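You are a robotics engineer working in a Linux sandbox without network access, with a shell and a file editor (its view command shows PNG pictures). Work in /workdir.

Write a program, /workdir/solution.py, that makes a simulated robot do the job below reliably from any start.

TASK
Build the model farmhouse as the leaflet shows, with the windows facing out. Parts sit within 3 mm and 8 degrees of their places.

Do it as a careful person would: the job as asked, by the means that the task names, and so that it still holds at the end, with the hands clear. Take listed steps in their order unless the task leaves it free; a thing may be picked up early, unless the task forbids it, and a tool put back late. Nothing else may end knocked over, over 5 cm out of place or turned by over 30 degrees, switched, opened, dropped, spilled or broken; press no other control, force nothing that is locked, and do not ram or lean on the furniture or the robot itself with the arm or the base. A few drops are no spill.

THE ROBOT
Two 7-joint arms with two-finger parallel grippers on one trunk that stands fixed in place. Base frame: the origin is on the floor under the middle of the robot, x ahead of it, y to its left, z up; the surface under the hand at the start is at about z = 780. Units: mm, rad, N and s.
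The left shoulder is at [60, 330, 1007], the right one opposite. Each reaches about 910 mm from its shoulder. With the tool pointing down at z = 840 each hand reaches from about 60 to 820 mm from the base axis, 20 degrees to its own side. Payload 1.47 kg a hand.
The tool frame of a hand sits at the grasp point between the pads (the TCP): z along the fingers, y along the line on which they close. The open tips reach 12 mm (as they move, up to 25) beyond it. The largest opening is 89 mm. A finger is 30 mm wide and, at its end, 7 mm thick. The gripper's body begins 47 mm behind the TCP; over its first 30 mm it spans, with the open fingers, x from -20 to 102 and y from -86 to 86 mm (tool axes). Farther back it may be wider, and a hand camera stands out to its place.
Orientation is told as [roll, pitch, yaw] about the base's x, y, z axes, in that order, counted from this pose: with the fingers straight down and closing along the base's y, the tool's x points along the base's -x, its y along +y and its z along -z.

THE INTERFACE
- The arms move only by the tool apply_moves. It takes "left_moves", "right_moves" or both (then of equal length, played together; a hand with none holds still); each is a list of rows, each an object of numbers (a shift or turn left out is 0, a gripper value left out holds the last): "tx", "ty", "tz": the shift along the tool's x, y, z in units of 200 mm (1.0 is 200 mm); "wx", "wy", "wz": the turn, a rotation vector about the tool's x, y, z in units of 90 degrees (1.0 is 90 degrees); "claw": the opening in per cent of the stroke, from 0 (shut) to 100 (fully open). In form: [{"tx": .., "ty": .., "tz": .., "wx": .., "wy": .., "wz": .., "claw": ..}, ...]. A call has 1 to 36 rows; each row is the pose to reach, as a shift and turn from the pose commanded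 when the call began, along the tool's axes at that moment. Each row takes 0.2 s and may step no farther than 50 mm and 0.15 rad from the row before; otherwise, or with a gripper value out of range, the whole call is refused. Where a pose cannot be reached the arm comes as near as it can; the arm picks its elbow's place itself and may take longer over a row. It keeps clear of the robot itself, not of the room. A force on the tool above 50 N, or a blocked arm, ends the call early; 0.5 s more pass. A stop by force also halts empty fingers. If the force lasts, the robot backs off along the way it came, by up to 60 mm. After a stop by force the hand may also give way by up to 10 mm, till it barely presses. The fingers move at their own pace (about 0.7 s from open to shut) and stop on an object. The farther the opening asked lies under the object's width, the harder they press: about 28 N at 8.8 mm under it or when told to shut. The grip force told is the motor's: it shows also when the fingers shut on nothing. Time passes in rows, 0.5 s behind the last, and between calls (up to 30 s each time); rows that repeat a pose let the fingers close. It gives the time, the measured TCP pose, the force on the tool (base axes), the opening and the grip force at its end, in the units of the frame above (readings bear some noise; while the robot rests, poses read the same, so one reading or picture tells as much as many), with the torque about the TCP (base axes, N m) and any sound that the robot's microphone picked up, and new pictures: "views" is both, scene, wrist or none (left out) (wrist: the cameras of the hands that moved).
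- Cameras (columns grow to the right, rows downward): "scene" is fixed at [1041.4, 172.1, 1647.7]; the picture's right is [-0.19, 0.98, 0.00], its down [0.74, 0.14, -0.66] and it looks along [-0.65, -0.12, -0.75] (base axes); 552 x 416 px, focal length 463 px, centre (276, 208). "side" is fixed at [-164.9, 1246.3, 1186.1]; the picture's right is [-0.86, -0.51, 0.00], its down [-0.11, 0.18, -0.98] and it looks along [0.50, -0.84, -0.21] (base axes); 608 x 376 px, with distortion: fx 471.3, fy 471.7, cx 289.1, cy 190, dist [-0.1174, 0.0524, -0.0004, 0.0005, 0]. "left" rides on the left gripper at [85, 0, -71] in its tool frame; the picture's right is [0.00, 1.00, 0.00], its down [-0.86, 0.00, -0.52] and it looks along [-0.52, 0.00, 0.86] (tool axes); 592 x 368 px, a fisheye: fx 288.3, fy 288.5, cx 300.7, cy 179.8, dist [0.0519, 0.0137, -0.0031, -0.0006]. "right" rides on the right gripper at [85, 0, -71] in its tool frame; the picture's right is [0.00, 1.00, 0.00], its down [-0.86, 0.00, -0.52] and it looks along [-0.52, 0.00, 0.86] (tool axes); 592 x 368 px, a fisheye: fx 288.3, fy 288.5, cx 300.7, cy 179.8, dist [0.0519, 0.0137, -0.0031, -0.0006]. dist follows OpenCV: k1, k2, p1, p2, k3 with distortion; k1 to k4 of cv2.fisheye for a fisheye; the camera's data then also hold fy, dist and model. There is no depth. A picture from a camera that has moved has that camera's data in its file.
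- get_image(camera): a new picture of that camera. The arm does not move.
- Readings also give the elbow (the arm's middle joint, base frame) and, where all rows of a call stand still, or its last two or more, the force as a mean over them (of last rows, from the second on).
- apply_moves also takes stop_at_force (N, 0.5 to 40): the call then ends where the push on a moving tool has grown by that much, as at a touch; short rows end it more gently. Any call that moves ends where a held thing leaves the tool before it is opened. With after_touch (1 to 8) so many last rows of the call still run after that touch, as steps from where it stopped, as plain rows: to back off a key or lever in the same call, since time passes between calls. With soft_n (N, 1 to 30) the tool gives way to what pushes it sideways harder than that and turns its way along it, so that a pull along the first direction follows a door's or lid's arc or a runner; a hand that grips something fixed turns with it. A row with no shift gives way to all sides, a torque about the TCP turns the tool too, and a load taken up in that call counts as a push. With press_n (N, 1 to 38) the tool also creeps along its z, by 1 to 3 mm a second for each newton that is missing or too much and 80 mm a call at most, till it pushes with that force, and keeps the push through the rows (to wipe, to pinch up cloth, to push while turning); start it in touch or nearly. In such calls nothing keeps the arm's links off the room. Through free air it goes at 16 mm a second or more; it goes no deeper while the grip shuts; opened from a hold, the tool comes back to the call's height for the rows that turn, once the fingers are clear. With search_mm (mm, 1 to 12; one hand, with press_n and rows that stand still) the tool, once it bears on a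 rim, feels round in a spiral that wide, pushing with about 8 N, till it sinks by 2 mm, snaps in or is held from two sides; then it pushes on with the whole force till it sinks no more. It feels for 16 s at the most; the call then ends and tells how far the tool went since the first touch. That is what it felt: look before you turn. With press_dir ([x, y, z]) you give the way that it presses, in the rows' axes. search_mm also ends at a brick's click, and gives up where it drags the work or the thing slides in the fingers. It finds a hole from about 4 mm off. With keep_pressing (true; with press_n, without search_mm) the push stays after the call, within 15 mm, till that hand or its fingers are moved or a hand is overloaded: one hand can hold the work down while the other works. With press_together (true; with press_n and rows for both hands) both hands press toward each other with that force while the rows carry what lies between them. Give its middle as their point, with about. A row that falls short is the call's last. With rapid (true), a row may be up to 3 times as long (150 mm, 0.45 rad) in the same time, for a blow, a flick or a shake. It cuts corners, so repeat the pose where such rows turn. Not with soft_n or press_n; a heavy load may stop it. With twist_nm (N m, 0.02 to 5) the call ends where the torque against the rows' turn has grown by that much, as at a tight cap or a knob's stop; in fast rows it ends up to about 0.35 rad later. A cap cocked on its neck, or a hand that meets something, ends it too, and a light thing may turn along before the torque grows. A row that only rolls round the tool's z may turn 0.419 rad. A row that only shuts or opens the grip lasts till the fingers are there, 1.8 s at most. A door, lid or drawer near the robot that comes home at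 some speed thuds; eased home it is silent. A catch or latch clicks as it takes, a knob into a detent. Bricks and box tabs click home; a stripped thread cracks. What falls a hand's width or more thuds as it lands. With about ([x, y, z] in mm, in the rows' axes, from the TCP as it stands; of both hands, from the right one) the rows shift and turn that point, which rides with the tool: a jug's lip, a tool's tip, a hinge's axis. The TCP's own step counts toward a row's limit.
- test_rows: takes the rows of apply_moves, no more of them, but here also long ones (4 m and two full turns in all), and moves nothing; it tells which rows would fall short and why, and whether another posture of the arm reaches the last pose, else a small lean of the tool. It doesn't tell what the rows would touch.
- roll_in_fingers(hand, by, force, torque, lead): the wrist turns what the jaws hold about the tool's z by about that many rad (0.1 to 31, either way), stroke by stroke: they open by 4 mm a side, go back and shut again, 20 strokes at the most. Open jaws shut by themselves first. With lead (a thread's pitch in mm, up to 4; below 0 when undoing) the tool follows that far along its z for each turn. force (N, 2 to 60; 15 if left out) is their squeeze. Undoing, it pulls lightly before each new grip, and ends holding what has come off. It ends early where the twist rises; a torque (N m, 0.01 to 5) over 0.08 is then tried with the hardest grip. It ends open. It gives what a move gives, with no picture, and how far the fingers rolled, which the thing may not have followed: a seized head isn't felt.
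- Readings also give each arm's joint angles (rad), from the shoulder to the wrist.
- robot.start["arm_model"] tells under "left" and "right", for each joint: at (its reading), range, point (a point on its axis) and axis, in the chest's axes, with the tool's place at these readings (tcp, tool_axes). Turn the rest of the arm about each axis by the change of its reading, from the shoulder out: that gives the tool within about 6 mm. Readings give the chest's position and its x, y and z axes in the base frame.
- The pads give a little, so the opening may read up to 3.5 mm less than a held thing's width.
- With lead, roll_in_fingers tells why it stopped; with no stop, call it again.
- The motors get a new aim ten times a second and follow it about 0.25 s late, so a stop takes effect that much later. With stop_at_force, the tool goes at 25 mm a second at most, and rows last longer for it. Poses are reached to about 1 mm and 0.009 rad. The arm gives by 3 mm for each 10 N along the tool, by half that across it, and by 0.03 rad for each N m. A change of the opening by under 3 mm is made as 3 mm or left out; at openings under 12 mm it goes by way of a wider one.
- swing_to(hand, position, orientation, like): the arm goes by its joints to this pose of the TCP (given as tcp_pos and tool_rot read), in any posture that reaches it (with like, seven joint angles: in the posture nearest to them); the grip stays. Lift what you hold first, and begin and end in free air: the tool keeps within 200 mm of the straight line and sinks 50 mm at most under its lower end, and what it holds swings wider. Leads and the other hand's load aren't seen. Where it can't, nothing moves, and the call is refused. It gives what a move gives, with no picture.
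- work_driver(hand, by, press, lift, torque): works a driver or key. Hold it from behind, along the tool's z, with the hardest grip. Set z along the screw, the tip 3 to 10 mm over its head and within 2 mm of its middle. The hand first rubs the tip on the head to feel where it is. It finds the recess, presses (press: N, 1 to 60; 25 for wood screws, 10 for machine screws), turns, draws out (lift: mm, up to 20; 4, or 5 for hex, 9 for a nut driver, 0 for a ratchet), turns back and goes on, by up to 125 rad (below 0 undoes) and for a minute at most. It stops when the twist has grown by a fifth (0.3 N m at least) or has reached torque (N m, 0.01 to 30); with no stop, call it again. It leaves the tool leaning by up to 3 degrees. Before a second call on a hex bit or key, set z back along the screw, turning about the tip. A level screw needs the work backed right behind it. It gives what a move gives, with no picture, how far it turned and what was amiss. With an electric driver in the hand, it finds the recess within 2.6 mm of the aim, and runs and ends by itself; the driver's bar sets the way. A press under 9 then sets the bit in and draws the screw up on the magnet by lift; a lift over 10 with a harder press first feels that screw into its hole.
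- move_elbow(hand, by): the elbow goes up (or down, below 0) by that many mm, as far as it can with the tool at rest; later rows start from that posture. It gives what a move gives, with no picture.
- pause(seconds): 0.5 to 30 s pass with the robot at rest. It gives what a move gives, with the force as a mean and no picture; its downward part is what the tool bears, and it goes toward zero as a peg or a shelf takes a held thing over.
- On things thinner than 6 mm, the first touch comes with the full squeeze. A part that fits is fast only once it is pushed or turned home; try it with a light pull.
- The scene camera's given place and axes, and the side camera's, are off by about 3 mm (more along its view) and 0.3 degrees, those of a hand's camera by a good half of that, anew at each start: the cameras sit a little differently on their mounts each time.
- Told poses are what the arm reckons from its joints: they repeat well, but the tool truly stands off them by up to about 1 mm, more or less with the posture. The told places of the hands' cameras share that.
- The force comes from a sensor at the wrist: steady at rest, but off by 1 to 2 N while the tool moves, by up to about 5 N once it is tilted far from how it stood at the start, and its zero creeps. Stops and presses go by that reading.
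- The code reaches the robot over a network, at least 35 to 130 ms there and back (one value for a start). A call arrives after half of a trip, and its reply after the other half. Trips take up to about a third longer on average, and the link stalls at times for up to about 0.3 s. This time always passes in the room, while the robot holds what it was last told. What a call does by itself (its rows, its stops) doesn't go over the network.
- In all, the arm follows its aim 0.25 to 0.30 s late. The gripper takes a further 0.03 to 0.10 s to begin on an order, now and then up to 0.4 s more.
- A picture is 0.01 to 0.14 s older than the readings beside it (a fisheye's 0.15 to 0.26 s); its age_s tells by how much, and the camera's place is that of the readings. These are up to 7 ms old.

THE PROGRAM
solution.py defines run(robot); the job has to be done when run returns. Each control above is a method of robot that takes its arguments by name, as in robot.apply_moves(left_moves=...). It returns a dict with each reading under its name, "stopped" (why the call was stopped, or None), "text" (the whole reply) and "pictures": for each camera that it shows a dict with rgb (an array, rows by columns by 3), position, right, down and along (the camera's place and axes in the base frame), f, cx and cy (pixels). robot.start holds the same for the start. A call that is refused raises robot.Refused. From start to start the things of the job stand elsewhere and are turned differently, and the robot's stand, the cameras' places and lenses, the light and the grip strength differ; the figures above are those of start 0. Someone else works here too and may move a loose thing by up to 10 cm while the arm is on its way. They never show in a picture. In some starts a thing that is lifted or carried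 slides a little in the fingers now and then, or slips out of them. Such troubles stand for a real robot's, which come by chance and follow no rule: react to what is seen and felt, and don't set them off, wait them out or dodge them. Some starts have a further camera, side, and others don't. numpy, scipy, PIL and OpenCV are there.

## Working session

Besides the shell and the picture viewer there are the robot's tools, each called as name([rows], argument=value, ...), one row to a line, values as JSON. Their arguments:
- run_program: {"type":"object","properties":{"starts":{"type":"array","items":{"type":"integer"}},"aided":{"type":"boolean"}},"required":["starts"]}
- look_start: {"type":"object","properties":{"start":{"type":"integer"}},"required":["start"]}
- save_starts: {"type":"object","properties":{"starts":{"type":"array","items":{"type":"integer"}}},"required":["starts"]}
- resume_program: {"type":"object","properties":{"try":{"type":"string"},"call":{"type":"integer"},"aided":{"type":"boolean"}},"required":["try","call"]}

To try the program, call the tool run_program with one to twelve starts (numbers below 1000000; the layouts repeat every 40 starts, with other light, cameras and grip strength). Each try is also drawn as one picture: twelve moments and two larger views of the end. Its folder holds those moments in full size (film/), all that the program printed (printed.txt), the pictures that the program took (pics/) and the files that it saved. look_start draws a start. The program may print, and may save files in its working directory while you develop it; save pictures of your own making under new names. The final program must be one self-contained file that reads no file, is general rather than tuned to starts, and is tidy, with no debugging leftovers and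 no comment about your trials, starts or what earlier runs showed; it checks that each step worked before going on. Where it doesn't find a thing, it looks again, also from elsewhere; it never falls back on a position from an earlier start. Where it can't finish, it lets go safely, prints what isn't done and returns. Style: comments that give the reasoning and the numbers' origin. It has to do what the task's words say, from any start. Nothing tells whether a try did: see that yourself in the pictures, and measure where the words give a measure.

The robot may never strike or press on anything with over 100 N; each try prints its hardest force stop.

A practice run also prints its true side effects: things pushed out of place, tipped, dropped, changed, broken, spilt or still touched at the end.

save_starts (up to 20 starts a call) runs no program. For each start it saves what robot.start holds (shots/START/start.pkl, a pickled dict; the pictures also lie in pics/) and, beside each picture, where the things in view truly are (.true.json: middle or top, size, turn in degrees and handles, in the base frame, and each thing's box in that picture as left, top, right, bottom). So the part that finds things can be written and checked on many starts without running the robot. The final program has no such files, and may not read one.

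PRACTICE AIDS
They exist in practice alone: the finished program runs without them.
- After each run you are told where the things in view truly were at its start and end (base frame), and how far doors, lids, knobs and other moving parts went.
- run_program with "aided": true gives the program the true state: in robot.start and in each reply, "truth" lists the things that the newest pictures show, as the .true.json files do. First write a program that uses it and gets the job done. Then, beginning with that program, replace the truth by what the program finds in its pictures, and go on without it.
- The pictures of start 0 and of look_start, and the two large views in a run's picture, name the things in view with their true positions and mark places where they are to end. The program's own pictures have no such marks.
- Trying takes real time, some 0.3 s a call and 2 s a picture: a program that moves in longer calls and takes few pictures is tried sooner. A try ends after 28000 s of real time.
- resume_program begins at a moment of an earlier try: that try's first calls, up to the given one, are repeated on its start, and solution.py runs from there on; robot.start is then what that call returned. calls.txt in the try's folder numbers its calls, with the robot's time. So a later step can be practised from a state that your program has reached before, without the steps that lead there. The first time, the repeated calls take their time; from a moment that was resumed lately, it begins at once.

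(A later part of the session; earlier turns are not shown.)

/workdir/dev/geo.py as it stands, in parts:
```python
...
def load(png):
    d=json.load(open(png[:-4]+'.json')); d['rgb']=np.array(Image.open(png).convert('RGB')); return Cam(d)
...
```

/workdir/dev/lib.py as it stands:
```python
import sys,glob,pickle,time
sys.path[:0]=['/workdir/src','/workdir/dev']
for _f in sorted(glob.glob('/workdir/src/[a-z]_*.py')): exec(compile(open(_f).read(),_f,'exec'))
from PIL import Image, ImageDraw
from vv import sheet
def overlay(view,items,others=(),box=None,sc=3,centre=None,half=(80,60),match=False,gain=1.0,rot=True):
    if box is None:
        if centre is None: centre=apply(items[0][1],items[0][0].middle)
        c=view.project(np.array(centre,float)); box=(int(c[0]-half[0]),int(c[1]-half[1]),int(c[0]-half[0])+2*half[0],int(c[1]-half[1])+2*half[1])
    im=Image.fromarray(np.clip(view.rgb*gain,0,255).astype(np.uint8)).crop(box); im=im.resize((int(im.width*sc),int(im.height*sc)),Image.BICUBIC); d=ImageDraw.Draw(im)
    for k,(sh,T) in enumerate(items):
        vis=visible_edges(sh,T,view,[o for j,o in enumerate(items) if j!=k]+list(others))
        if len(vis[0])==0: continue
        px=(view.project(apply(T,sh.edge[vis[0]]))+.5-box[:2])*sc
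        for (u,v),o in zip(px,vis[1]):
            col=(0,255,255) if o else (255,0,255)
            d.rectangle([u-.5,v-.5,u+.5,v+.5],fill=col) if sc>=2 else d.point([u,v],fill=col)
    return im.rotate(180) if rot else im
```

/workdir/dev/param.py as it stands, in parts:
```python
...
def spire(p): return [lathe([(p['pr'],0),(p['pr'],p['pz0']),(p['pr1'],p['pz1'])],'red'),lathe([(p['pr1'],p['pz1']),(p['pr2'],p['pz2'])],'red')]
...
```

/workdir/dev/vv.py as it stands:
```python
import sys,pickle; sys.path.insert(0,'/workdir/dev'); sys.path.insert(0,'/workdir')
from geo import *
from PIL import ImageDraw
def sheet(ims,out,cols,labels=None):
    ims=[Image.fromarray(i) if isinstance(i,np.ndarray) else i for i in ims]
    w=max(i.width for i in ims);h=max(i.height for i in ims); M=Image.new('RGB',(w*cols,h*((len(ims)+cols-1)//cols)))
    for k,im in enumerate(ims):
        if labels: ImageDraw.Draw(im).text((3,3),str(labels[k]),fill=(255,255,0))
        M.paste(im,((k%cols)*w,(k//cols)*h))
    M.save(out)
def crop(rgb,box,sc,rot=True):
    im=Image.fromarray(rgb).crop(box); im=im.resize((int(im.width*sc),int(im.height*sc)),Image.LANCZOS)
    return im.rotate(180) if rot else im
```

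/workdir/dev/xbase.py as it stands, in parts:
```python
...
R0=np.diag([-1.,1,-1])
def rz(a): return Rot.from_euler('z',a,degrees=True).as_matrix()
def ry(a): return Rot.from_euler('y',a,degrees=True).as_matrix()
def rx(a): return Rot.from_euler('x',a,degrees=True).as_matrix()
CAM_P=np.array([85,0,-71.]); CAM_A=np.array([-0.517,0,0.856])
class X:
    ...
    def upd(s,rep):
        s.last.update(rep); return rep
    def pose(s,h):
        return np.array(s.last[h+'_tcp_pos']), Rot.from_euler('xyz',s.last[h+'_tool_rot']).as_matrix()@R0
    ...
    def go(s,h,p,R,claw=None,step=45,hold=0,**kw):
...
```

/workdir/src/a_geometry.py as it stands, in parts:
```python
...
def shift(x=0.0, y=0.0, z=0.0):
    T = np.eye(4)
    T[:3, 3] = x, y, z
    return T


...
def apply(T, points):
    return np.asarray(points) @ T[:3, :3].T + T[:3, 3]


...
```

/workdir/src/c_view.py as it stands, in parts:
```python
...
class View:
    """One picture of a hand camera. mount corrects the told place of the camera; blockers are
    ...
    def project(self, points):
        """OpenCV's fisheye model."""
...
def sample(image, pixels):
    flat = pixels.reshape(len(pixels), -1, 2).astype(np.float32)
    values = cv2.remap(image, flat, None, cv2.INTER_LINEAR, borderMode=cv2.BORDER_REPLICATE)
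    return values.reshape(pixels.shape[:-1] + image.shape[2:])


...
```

View /workdir/pics/m1.png

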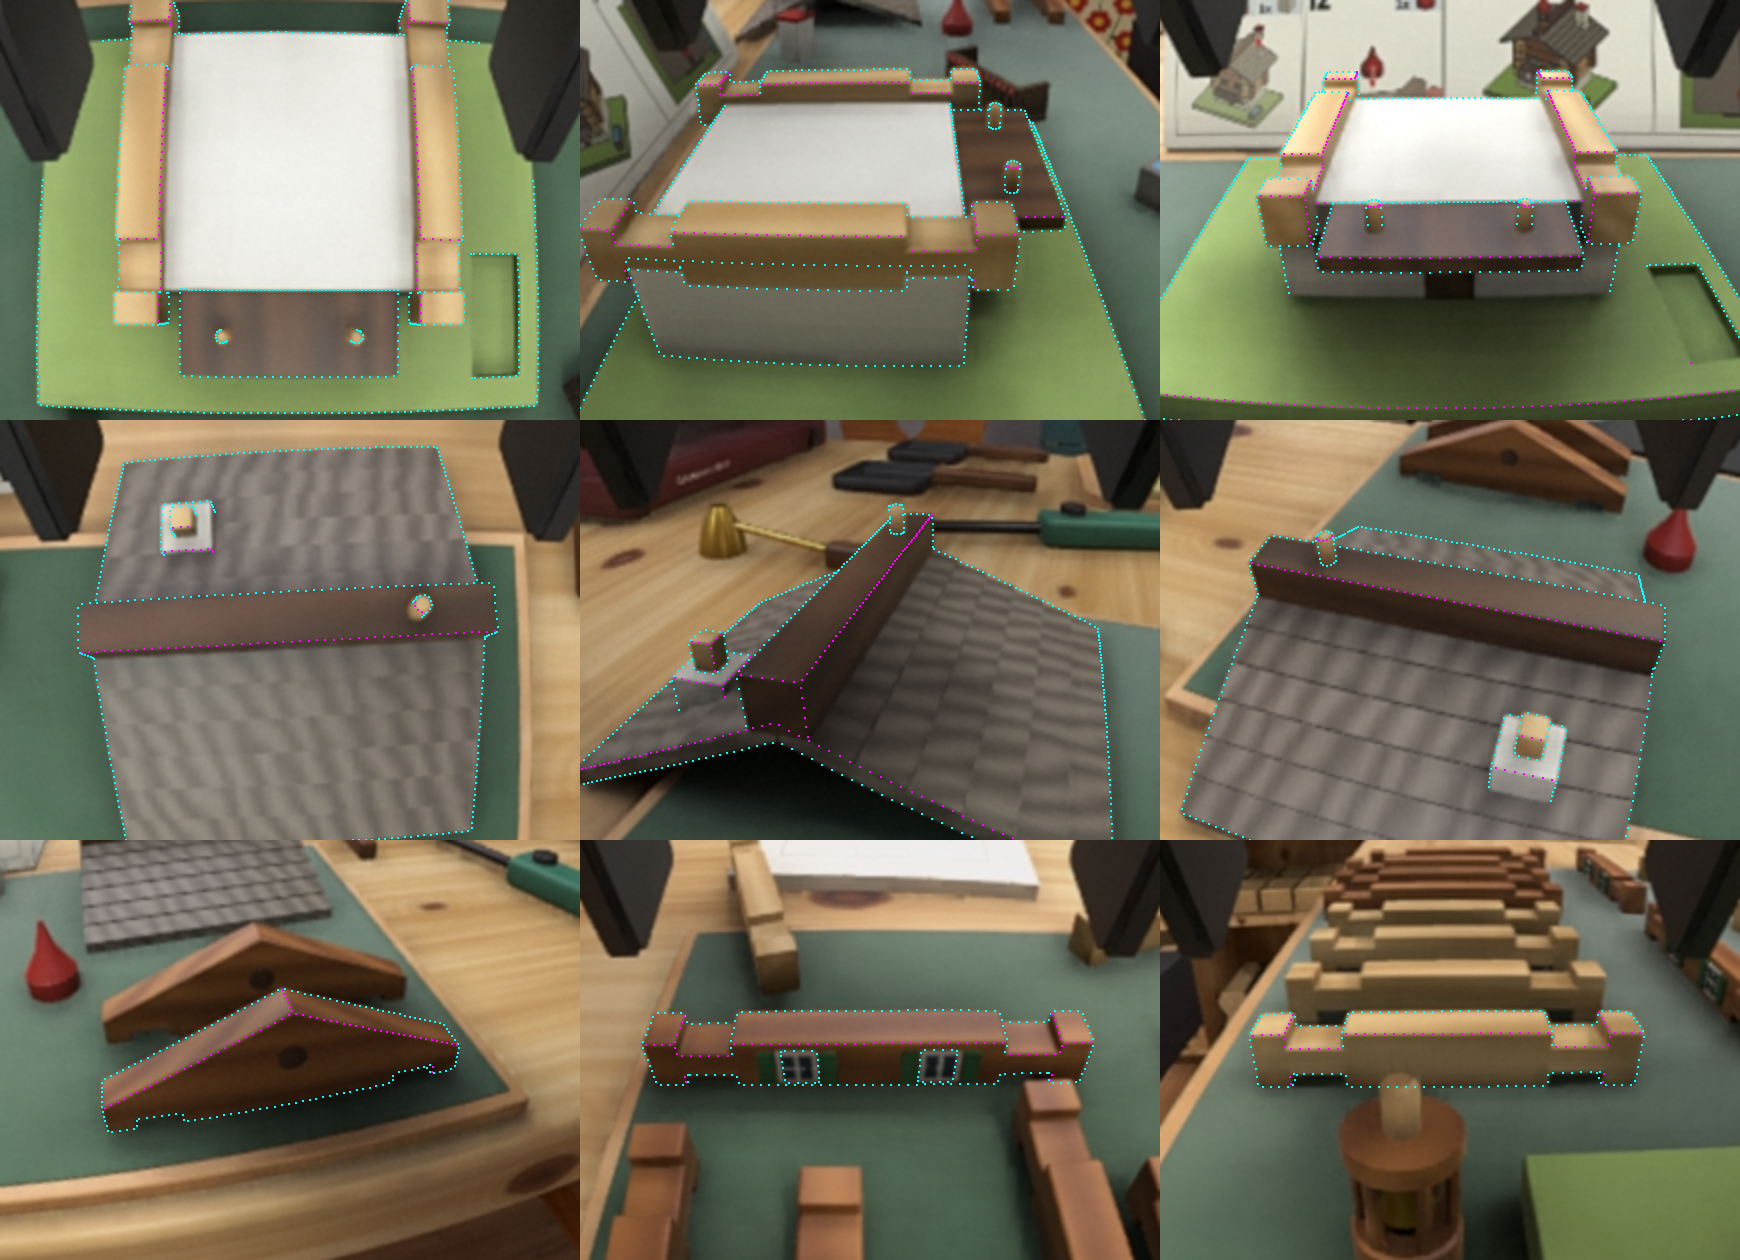

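View /workdir/pics/m2.png

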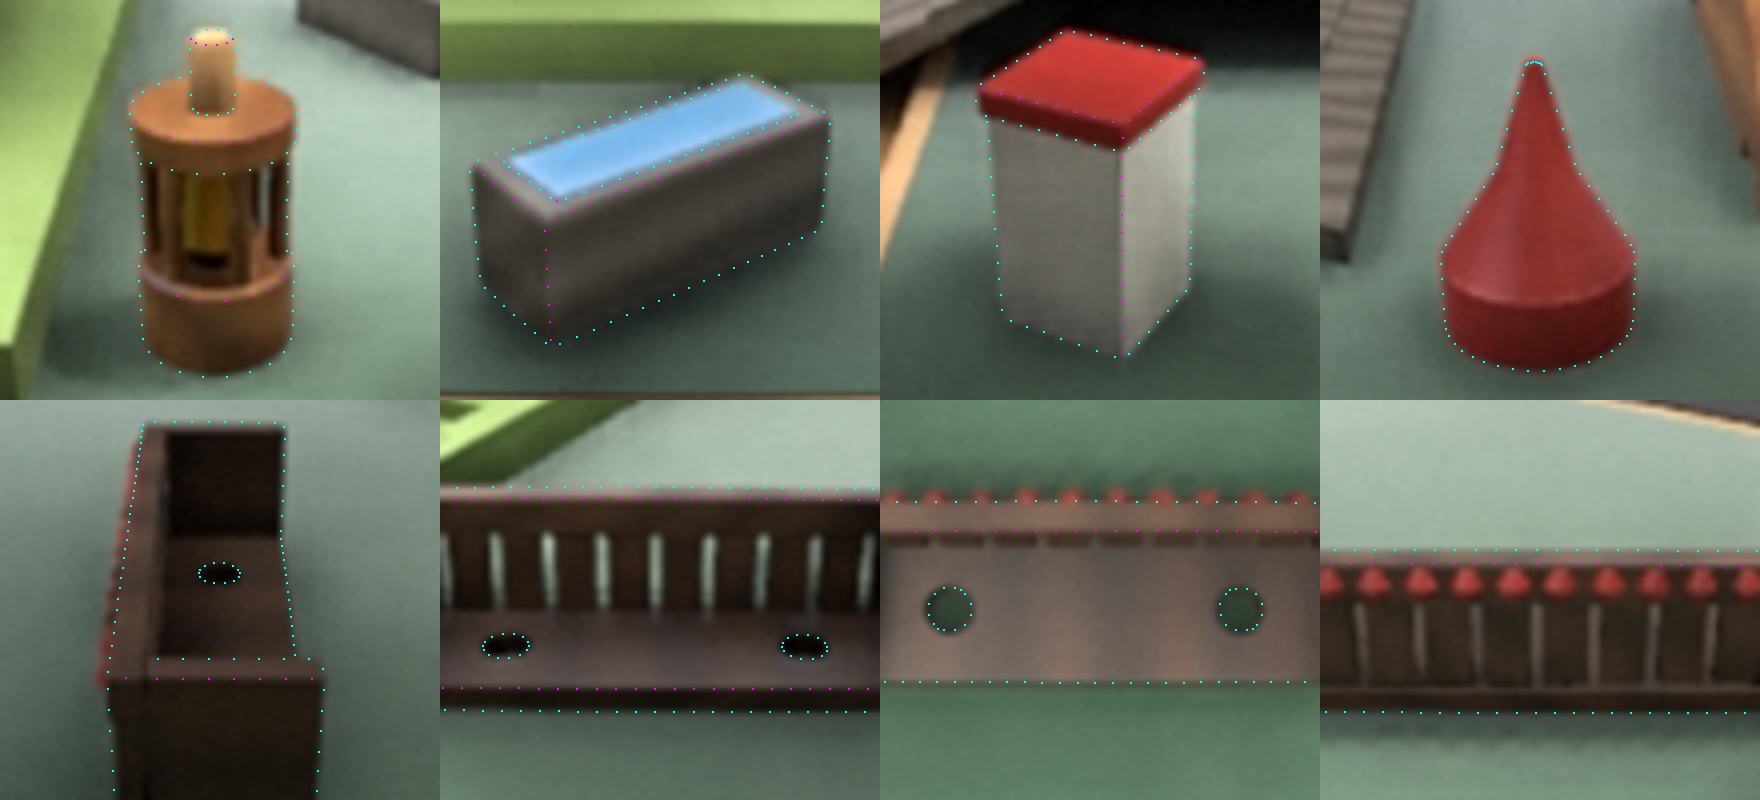

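```bash
cd /workdir; cat > solution.py <<'E'
import sys; sys.path.insert(0,'/workdir/dev')
from xbase import *
def run(robot):
    x=X(robot)
    log=[]
    def snap(h,name):
        pic=x.pic(h); pic['name']=name; pic['hand']=h; pic['tcp']=x.pose(h); pic['all']={k:(x.pose(k),x.last[k+'_finger_gap']) for k in('left','right')}; log.append(pic)
    def tip(g): return 12+np.sqrt(55**2-(35.465-(88.7-g)/2)**2)-42.04
    def swing(h,p,R):
        try:
            rep=x.upd(robot.swing_to(hand=h,position=[float(v) for v in p],orientation=[float(v) for v in Rot.from_matrix(R@R0).as_euler('xyz')])); x.go(h,p,R,hold=2)
        except robot.Refused as e: print('refused',e)
    def claw(h,c):
        rep=x.upd(robot.apply_moves(**{h+'_moves':[dict(claw=c)]*3})); print('claw',c,rep[h+'_finger_gap'],rep[h+'_gripper_force'],rep[h+'_wrist_force'],rep['time_s'])
    # gripper portraits: left camera looks along -y
    RL=rz(-90)@ry(31.1-80)@R0
    def aim(t,R,d): return np.array(t,float)-R@CAM_A*d-R@CAM_P
    swing('left',aim([380,-60,1060],RL,300),RL)
    for yaw,c in [(0,100),(-90,100),(-90,35),(-90,0),(-180,35),(-45,35),(0,35)]:
        x.go('right',[380,-60,1000],rz(yaw)@R0,claw=c,hold=5); print(c,x.last['right_finger_gap']); snap('left','grip'); 
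        if yaw==-90: snap('right','own')
    x.go('left',aim([380,-40,1000],RL,190),RL,hold=2)
    for name,p,yaw,w,ztip in [('turret',(349.8,133.8),0,20,793),('chimney',(514.8,-173.6),-28.5,19,802),('spire',(399.3,-231.4),0,25,790.5),('roof',(510.5,-307.3),-87.1,16,825)]:
        if name=='turret': x.go('left',aim([380,200,1100],RL,190),RL,hold=2)
        R=rz(yaw)@R0; z=ztip+tip(w)
        x.go('right',[*x.pose('right')[0][:2],950],R,claw=(w+16)/.887); x.go('right',[*p,950],R); x.go('right',[*p,z+40],R,hold=2); snap('right',name+'_pre'); x.go('right',[*p,z],R,hold=2,stop_at_force=4); 
        claw('right',(w-5)/.887); snap('right',name+'_closed')
        x.go('right',[*p,950],R); snap('right',name+'_held'); print(x.last['right_wrist_force'])
        x.go('right',[380,-60,1000],R0); x.go('right',[380,-60,1000],rx(70)@R0,hold=1)
        x.go('left',aim([380,-40,1000],RL,170 if name!='roof' else 230),RL,hold=2); snap('left',name+'_under')
        x.go('right',[380,-60,1000],rx(0)@R0,hold=2); snap('left',name+'_side')
        if name=='turret': x.go('left',aim([380,200,1100],RL,190),RL,hold=2)
        x.go('right',[*p,950],R); x.go('right',[*p,z+10],R); x.verbose=1; x.go('right',[*p,z-3],R,stop_at_force=2); x.verbose=0; claw('right',(w+16)/.887); x.go('right',[*p,950],R)
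    pickle.dump(log,open('views.pkl','wb'))
E
```

```text
(no output)
```

run_program(starts=[0])

```text
start 0: the program ran to its end; ended at 147 s after 102 calls; force stops 0; side effects: none; picture: runs/006_start0/film.png
truly, at the start (base frame, mm): farmhouse base middle [447.0, 55.0, 817.0], turned -90.0 degrees; model balcony middle [387.0, -96.0, 800.0], turned 119.0 degrees; model water trough middle [317.0, 23.0, 798.0], turned 38.0 degrees; long beam middle [369.0, 487.0, 798.0], turned 4.0 degrees; long beam middle [357.0, 448.0, 798.0], turned 0.0 degrees; short beam middle [358.0, 325.0, 798.0], turned 0.0 degrees; short beam middle [358.0, 284.0, 798.0], turned 0.0 degrees; window beam middle [467.0, 440.0, 798.0], turned -90.0 degrees; window beam middle [467.0, 275.0, 798.0], turned -90.0 degrees; short beam middle [358.0, 243.0, 798.0], turned 0.0 degrees; short beam middle [358.0, 202.0, 798.0], turned 0.0 degrees; long beam middle [357.0, 407.0, 798.0], turned 0.0 degrees; long beam middle [358.0, 366.0, 798.0], turned 0.0 degrees; short beam middle [555.0, 484.0, 798.0], turned -164.0 degrees; short beam middle [548.0, 309.0, 798.0], turned -66.0 degrees; model gable middle [313.0, -321.0, 809.0], turned -90.0 degrees
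truly, at the end (base frame, mm): farmhouse base middle [448.0, 55.0, 817.0], turned -90.0 degrees; model balcony middle [387.0, -96.0, 800.0], turned 119.0 degrees; model water trough middle [317.0, 23.0, 798.0], turned 38.0 degrees; long beam middle [369.0, 487.0, 798.0], turned 4.0 degrees; long beam middle [357.0, 448.0, 798.0], turned 0.0 degrees; short beam middle [358.0, 325.0, 798.0], turned 0.0 degrees; short beam middle [358.0, 284.0, 798.0], turned 0.0 degrees; window beam middle [467.0, 440.0, 798.0], turned -90.0 degrees; window beam middle [467.0, 275.0, 798.0], turned -90.0 degrees; short beam middle [358.0, 243.0, 798.0], turned 0.0 degrees; short beam middle [358.0, 202.0, 798.0], turned 0.0 degrees; long beam middle [357.0, 407.0, 798.0], turned 0.0 degrees; long beam middle [358.0, 366.0, 798.0], turned 0.0 degrees; short beam middle [555.0, 484.0, 798.0], turned -164.0 degrees; short beam middle [548.0, 309.0, 798.0], turned -66.0 degrees; model gable middle [313.0, -321.0, 809.0], turned -90.0 degrees
100 88.7
100 88.7
35 30.8
0 0.0
35 30.8
35 30.8
35 30.8
claw 16.910935738444195 20.1 16.6 [-0.2, -0.1, -0.2] 42.1
[0.0, -0.1, -0.5]
go right [349.8 133.8 814.9] err [ 0.1 -0.5  3. ] rot 0.31 stop stopped in row 1 (right hand): the force on the tool changed by as much as was asked; the commanded pose now lies on the row's line, as far along as the tool got F [0.0, 0.2, -0.1] gap 20.1 t 60.0
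claw 40.58624577226607 36.0 0.1 [0.0, 0.1, -0.2] 61.4
go right [ 514.8 -173.6  950. ] err [ 0.3 -0.8 -2.6] rot 0.43 stop None F [0.0, 0.2, -0.4] gap 36.0 t 66.3
claw 15.783540022547914 19.2 16.4 [-0.1, 0.1, -0.1] 72.4
[0.1, 0.1, -0.3]
go right [ 380  -60 1000] err [ 0.6  1.9 -1.1] rot 0.66 stop None F [0.1, 0.0, -0.7] gap 19.2 t 75.5
go right [ 514.8 -173.6  824. ] err [-0.1  0.   2.5] rot 0.15 stop stopped in row 1 (right hand): the force on the tool changed by as much as was asked; the commanded pose now lies on the row's line, as far along as the tool got F [-0.1, 0.0, -0.1] gap 19.2 t 87.9
claw 39.45885005636978 35.2 0.1 [-0.1, 0.3, -0.3] 89.3
claw 22.547914317925592 24.5 18.7 [0.0, 0.1, -0.6] 99.0
[0.2, 0.1, -0.3]
go right [ 399.3 -231.4  812.3] err [-0.2 -0.1  2.7] rot 0.49 stop stopped in row 1 (right hand): the force on the tool changed by as much as was asked; the commanded pose now lies on the row's line, as far along as the tool got F [-0.1, 0.0, -0.3] gap 24.5 t 113.1
claw 46.22322435174746 40.8 0.1 [-0.2, 0.1, -0.3] 114.5
claw 12.401352874859075 16.3 16.7 [-0.1, 0.1, -0.2] 127.1
[-0.2, 0.1, -1.1]
go right [ 380  -60 1000] err [ 1.5  2.  -0.7] rot 0.23 stop None F [0.0, 0.2, -1.1] gap 16.3 t 131.3
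go right [ 510.5 -307.3  847. ] err [-0.7  0.8  6. ] rot 0.31 stop stopped in row 1 (right hand): the force on the tool changed by as much as was asked; the commanded pose now lies on the row's line, as far along as the tool got F [0.4, 0.2, 0.2] gap 16.3 t 144.3
claw 36.076662908680944 31.6 0.1 [0.1, 0.0, -0.3] 145.7
```

```bash
cd /workdir; cat runs/006_start0/calls.txt | sed -n '30,50p' | tr '\n' ';'; python3 - <<'E'
import sys; sys.path.insert(0,'dev')
from vv import *
L=pickle.load(open('runs/006_start0/views.pkl','rb'))
print([(i,p['name']) for i,p in enumerate(L)])
idx=[i for i,p in enumerate(L) if p['name'] in('grip','own')]
sheet([crop(L[i]['rgb'],(130,20,470,368),1.3) if L[i]['name']=='grip' else crop(L[i]['rgb'],(80,20,520,368),1) for i in idx],'pics/m1.png',4,idx)
idx=[i for i,p in enumerate(L) if p['name'].endswith(('_held','_under','_side','_pre'))]
sheet([crop(L[i]['rgb'],(200,170,400,368) if L[i]['hand']=='right' else (200,70,400,268),2) for i in idx],'pics/m2.png',4,[L[i]['name'] for i in idx])
E
```

```text
30 43.5 s get_image;31 45.3 s apply_moves;32 47.9 s apply_moves;33 50.3 s apply_moves;34 50.4 s get_image;35 53.2 s apply_moves;36 53.3 s get_image;37 55.7 s apply_moves;38 57.4 s apply_moves;39 58.6 s apply_moves;40 60.0 s apply_moves;41 61.4 s apply_moves;42 62.7 s apply_moves;43 64.1 s apply_moves;44 66.3 s apply_moves;45 67.8 s apply_moves;46 67.8 s get_image;47 70.5 s apply_moves;48 72.4 s apply_moves;49 72.5 s get_image;50 73.8 s apply_moves;[(0, 'grip'), (1, 'grip'), (2, 'own'), (3, 'grip'), (4, 'own'), (5, 'grip'), (6, 'own'), (7, 'grip'), (8, 'grip'), (9, 'grip'), (10, 'turret_pre'), (11, 'turret_closed'), (12, 'turret_held'), (13, 'turret_under'), (14, 'turret_side'), (15, 'chimney_pre'), (16, 'chimney_closed'), (17, 'chimney_held'), (18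, 'chimney_under'), (19, 'chimney_side'), (20, 'spire_pre'), (21, 'spire_closed'), (22, 'spire_held'), (23, 'spire_under'), (24, 'spire_side'), (25, 'roof_pre'), (26, 'roof_closed'), (27, 'roof_held'), (28, 'roof_under'), (29, 'roof_side')]
```

View /workdir/pics/m1.png

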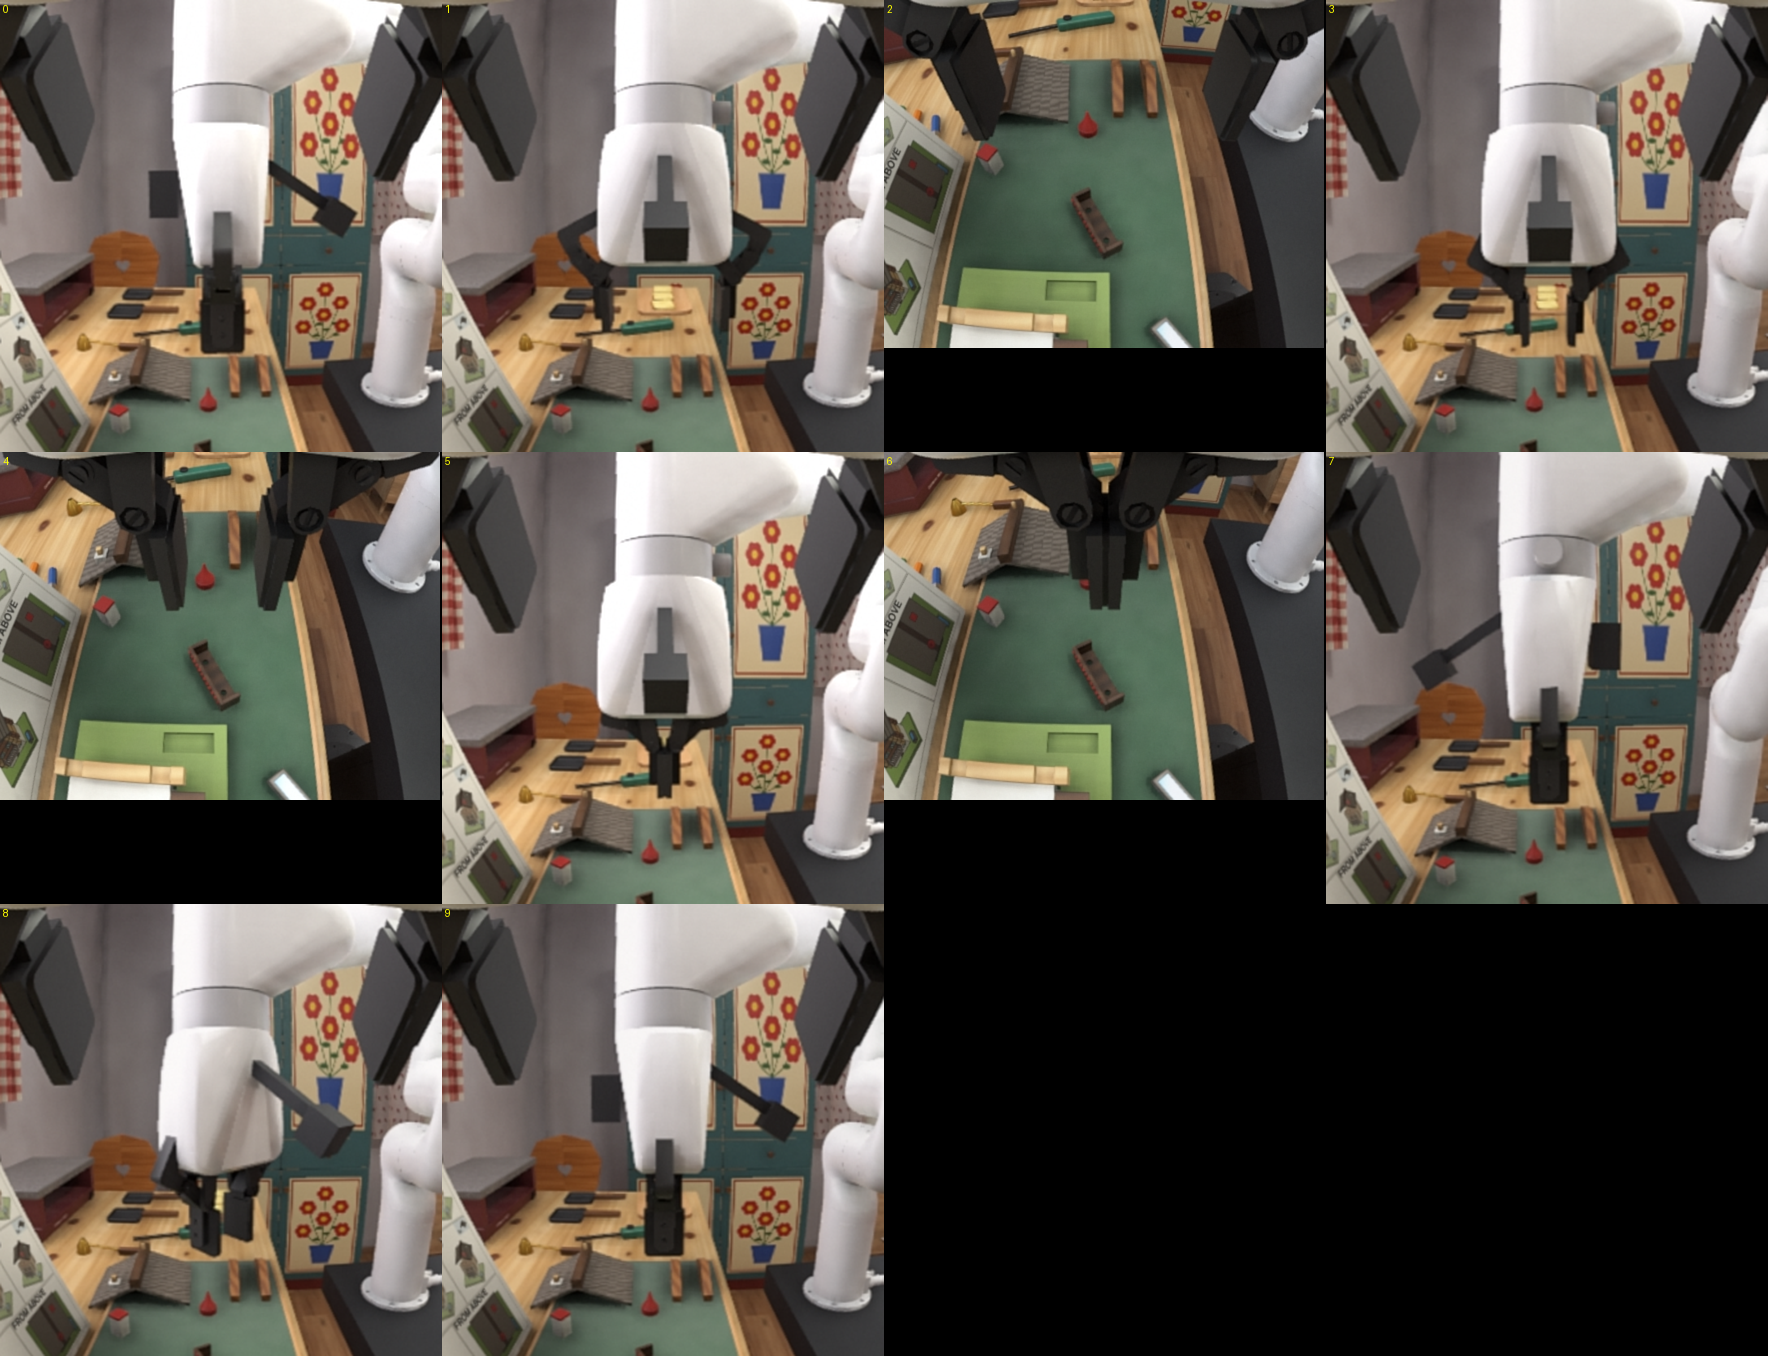

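View /workdir/pics/m2.png

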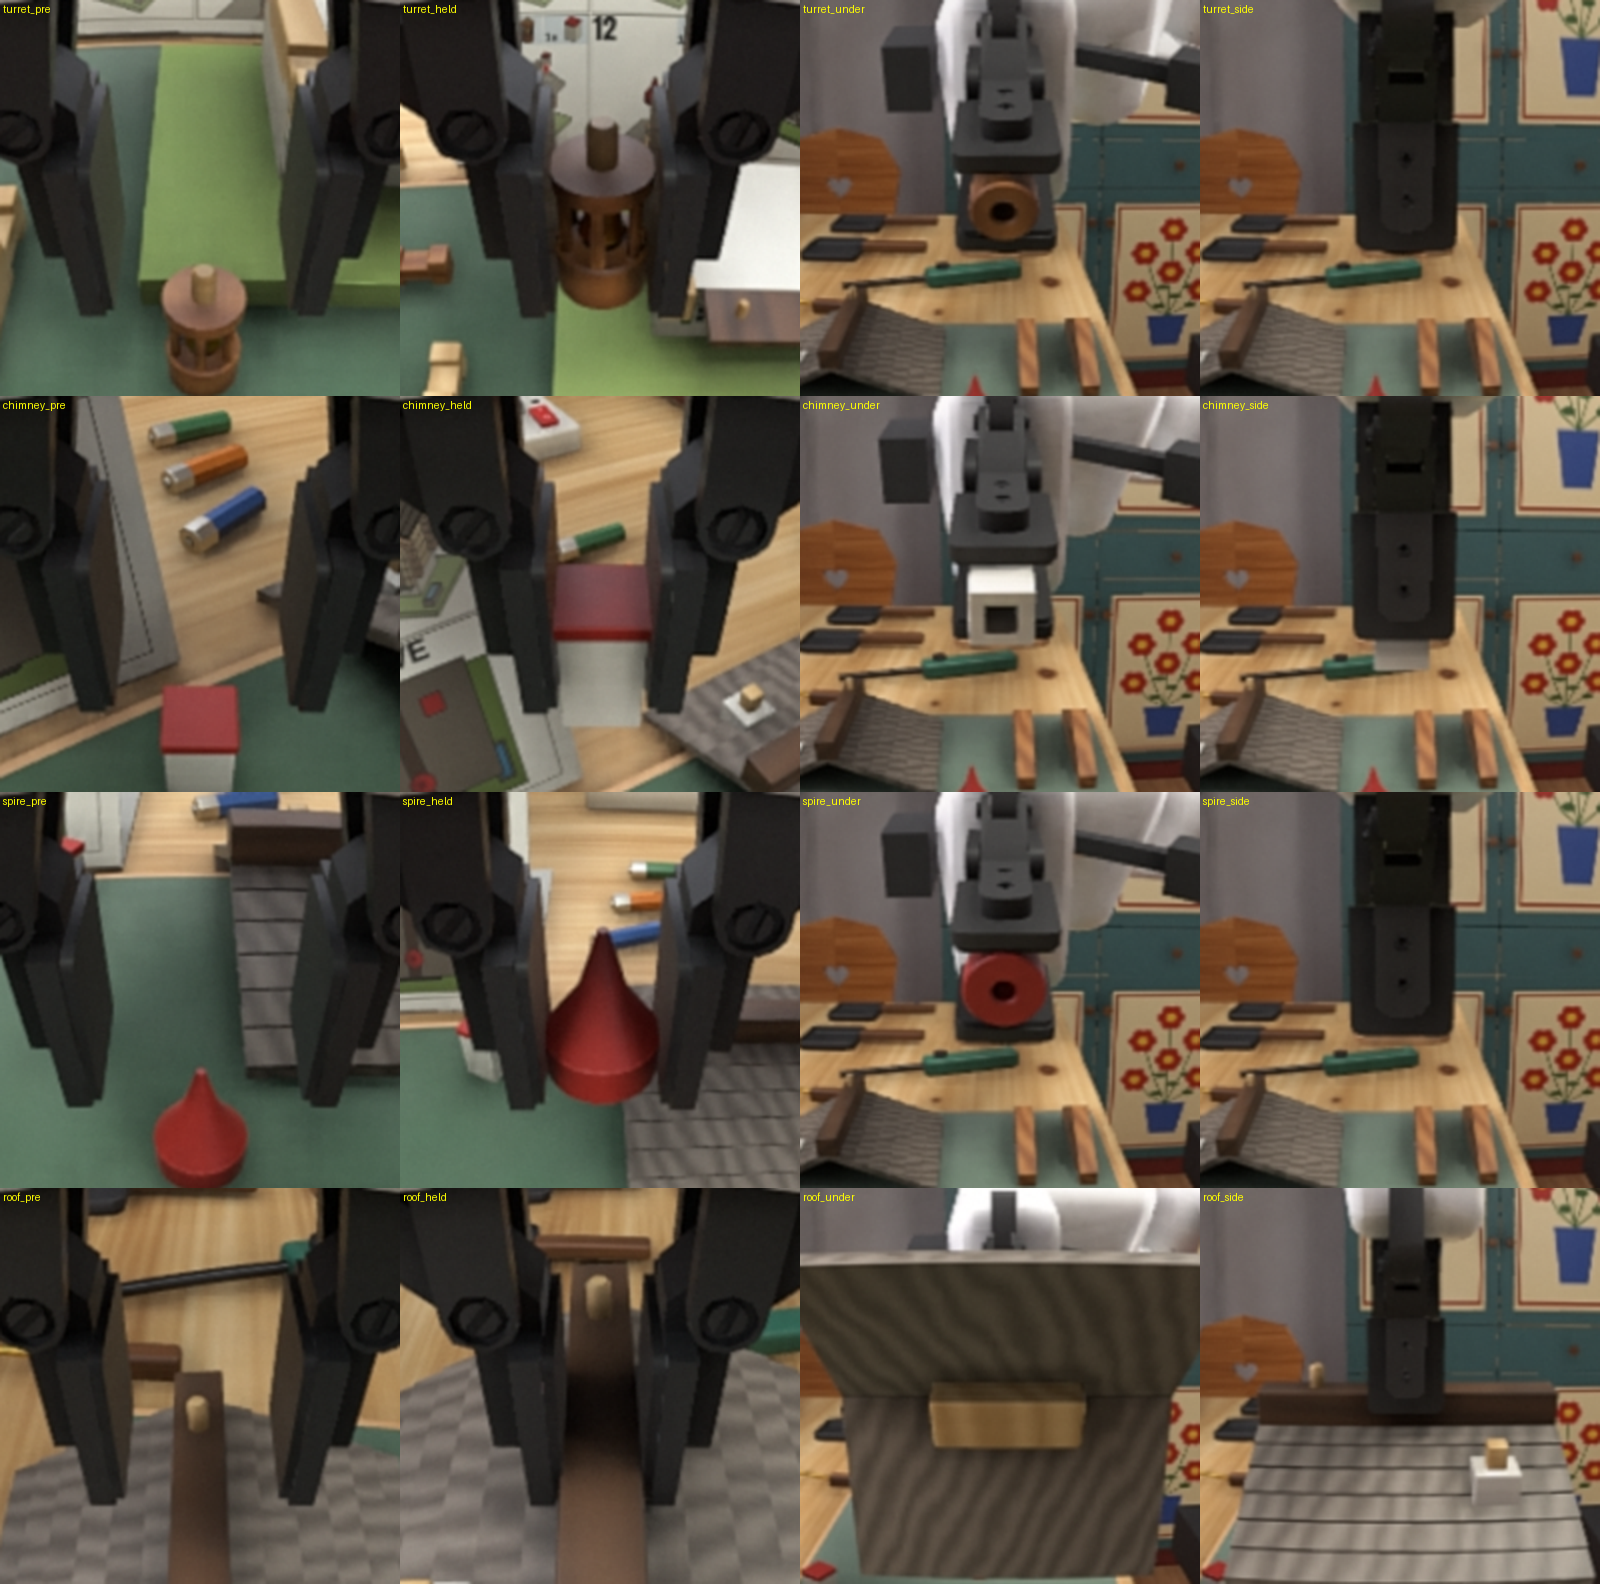

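```bash
cd /workdir
python3 - <<'E'
import sys; sys.path.insert(0,'dev')
from lib import *
L=pickle.load(open('runs/006_start0/views.pkl','rb'))
p,objs,mount,voff=pickle.load(open('dev/meas.pkl','rb'))
def TT(pr): T=shift(*pr[0]);T[:3,:3]=pr[1]; return T
def rect(i,ex,off,r0,r1,z0,z1,sc,grid=10,gain=1.):
    v=View(L[i],mount[0 if L[i]['hand']=='left' else 1]); T=TT(L[i]['all']['right'][0])
    u,w=np.meshgrid(np.arange(r0,r1,1/sc),np.arange(z0,z1,1/sc))
    P=u[...,None]*ex+w[...,None]*Z+off
    im=Image.fromarray((255*(sample(v.rgb,v.project(apply(T,P)))/255)**gain).astype(np.uint8)); d=ImageDraw.Draw(im)
    for a in range(-300,300,grid):
        if r0<a<r1:
            d.text(((a-r0)*sc,0),str(a),fill=(255,255,0)) if a%(2*grid)==0 else 0
            for b in range(-300,300,grid): d.rectangle([(a-r0)*sc,(b-z0)*sc,(a-r0)*sc+1,(b-z0)*sc+1],fill=(0,255,0))
        if z0<a<z1 and a%(2*grid)==0: d.text((0,(a-z0)*sc-5),str(a),fill=(255,255,0))
    return im
sheet([rect(9,X,0*Y,-90,130,-250,40,2.6,gain=.6),rect(1,Y,0*X,-110,110,-250,40,2.6,gain=.6),rect(3,Y,0*X,-110,110,-250,40,2.6,gain=.6),
rect(3,Y,10*X,-55,55,-65,35,5.2,5,.5),rect(19,X,12*Y,-55,55,-65,35,5.2,5,.5),rect(1,Y,10*X,-10,100,-85,15,5.2,5,.5)],'pics/m1.png',3)
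im=Image.open('pics/m1.png'); im.crop((0,0,im.width,754+520)).save('pics/m1.png')
E
```

```text
(no output)
```

View /workdir/pics/m1.png

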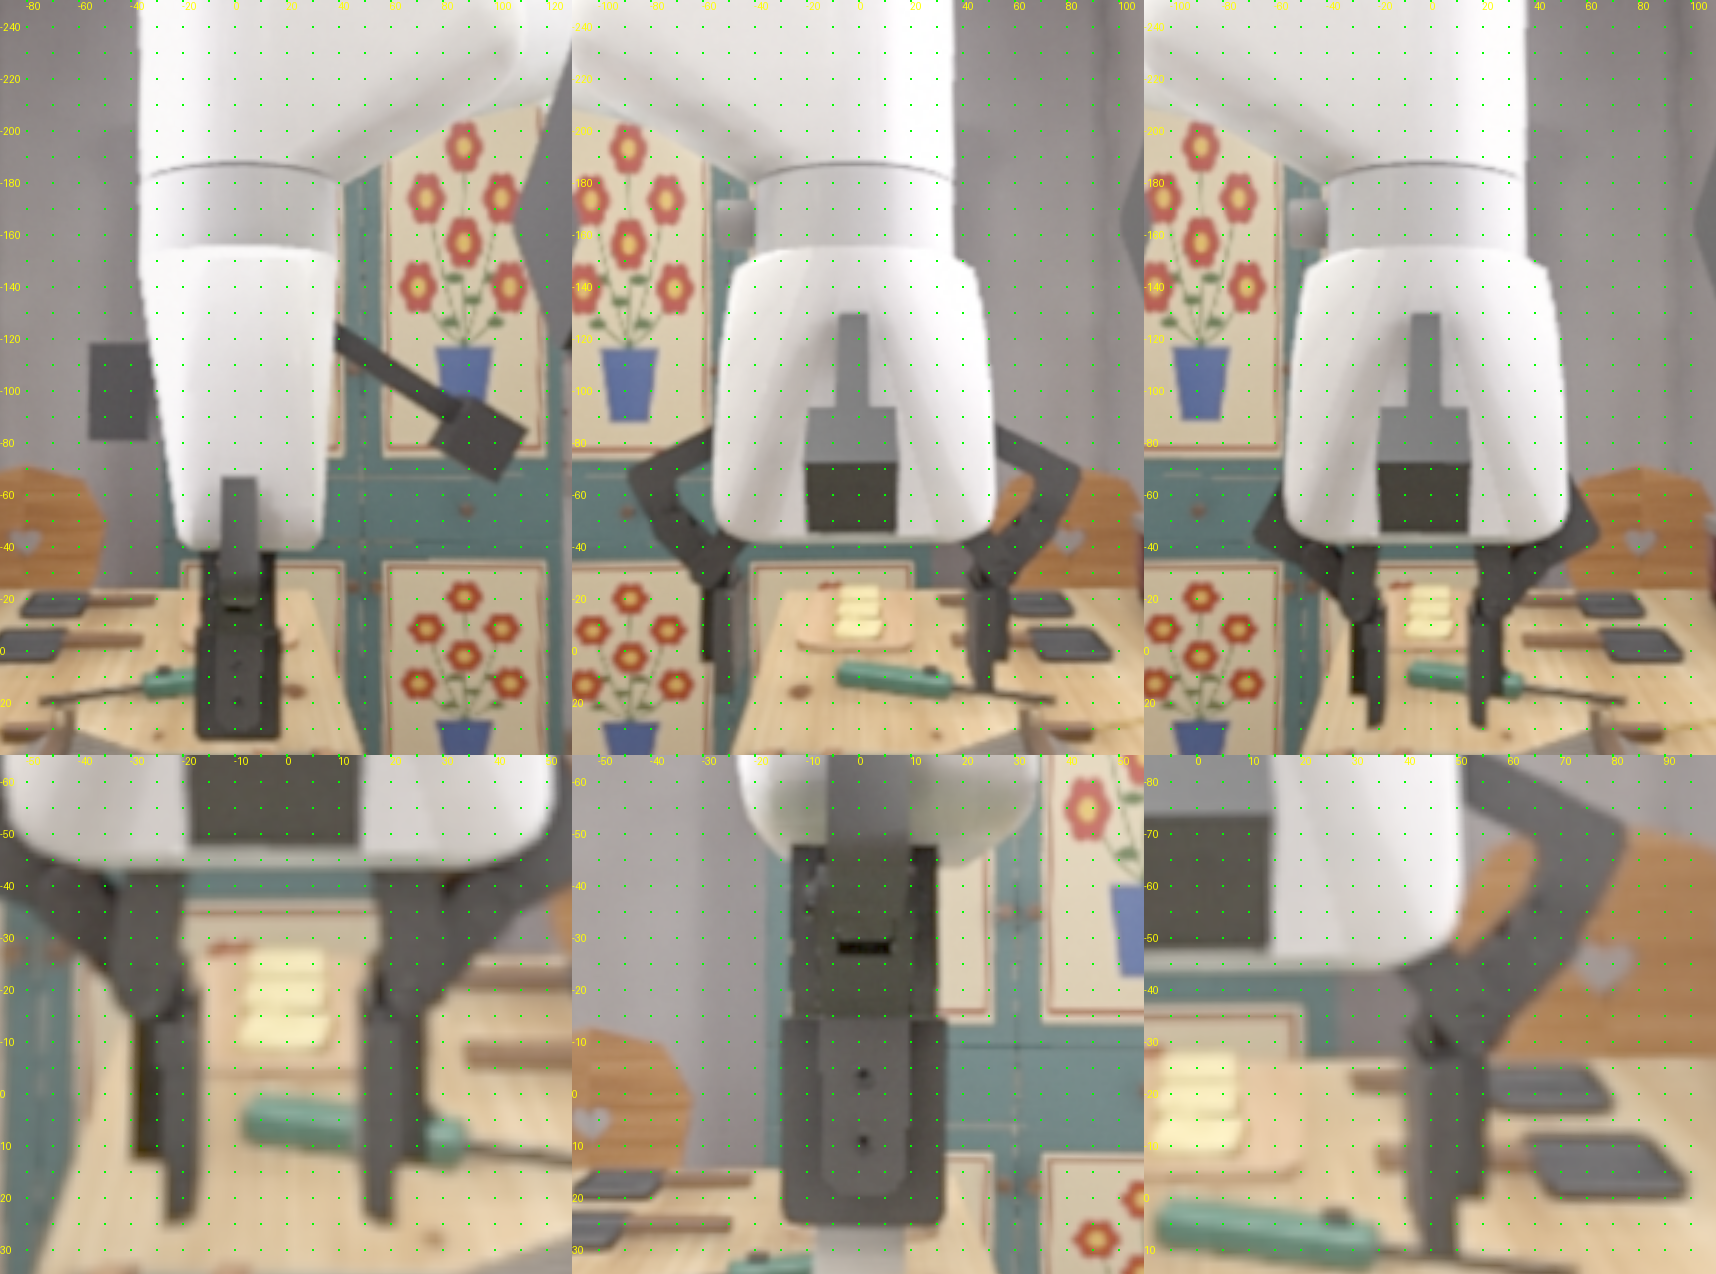

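```bash
cd /workdir; python3 - <<'E'
import sys; sys.path.insert(0,'dev')
from lib import *
from vv import crop
L=pickle.load(open('runs/006_start0/views.pkl','rb'))
def g(a,gam=.55): return (255*(a/255.)**gam).astype(np.uint8)
ims=[crop(g(L[2]['rgb']),(380,215,520,368),4,False),crop(g(L[4]['rgb']),(300,200,440,353),4,False),crop(g(L[6]['rgb']),(232,200,372,353),4,False)]
sheet(ims,'pics/m1.png',3)
for s in range(0,30,3):
    st=pickle.load(open(f'shots/{s}/start.pkl','rb'))
    for h in('left','right'):
        p=st['pictures'][h]; T=shift(*st[h+'_tcp_pos']); T[:3,:3]=Rotation.from_euler('xyz',st[h+'_tool_rot']).as_matrix()@np.diag([-1,1,-1.])
        v=View(p); M=inv(T)@v.told
        if h=='left': print(s,h,p['rgb'].shape,p['f'],p['cx'],p['cy'],p['dist'],M[:3,3].round(1),M[:3,2].round(3),M[:3,0].round(3),st[h+'_finger_gap'])
E
```

```text
0 left (368, 592, 3) 288.3 300.7 179.8 [ 0.0519  0.0137 -0.0031 -0.0006] [ 85.8   0.1 -71.4] [-0.516 -0.002  0.857] [0.    1.    0.002] 88.7
3 left (368, 592, 3) 288.3 300.7 179.8 [ 0.0519  0.0137 -0.0031 -0.0006] [ 84.6   0.3 -71.2] [-0.517 -0.001  0.856] [-0.002  1.     0.   ] 88.8
6 left (368, 592, 3) 288.3 300.7 179.8 [ 0.0519  0.0137 -0.0031 -0.0006] [ 84.9  -0.8 -71. ] [-0.516  0.001  0.857] [-0.     1.    -0.001] 88.8
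9 left (368, 592, 3) 288.3 300.7 179.8 [ 0.0519  0.0137 -0.0031 -0.0006] [ 84.9   0.6 -71.1] [-0.517  0.001  0.856] [ 0.002  1.    -0.   ] 88.8
12 left (368, 592, 3) 288.3 300.7 179.8 [ 0.0519  0.0137 -0.0031 -0.0006] [ 85.1   0.6 -71.1] [-0.518 -0.001  0.856] [-0.001  1.     0.   ] 88.8
15 left (368, 592, 3) 288.3 300.7 179.8 [ 0.0519  0.0137 -0.0031 -0.0006] [ 85.5  -0.5 -70.5] [-0.516 -0.001  0.856] [-0.     1.     0.001] 88.8
18 left (368, 592, 3) 288.3 300.7 179.8 [ 0.0519  0.0137 -0.0031 -0.0006] [ 84.9  -0.5 -70.5] [-0.518 -0.001  0.856] [0.001 1.    0.002] 88.9
21 left (368, 592, 3) 288.3 300.7 179.8 [ 0.0519  0.0137 -0.0031 -0.0006] [ 85.3  -0.7 -71.2] [-0.517 -0.001  0.856] [0.    1.    0.001] 88.7
24 left (368, 592, 3) 288.3 300.7 179.8 [ 0.0519  0.0137 -0.0031 -0.0006] [ 84.1   0.1 -71.2] [-0.516  0.001  0.856] [ 0.001  1.    -0.   ] 88.9
27 left (368, 592, 3) 288.3 300.7 179.8 [ 0.0519  0.0137 -0.0031 -0.0006] [ 85.    0.6 -71.1] [-0.518 -0.001  0.855] [-0.001  1.     0.001] 88.8
```

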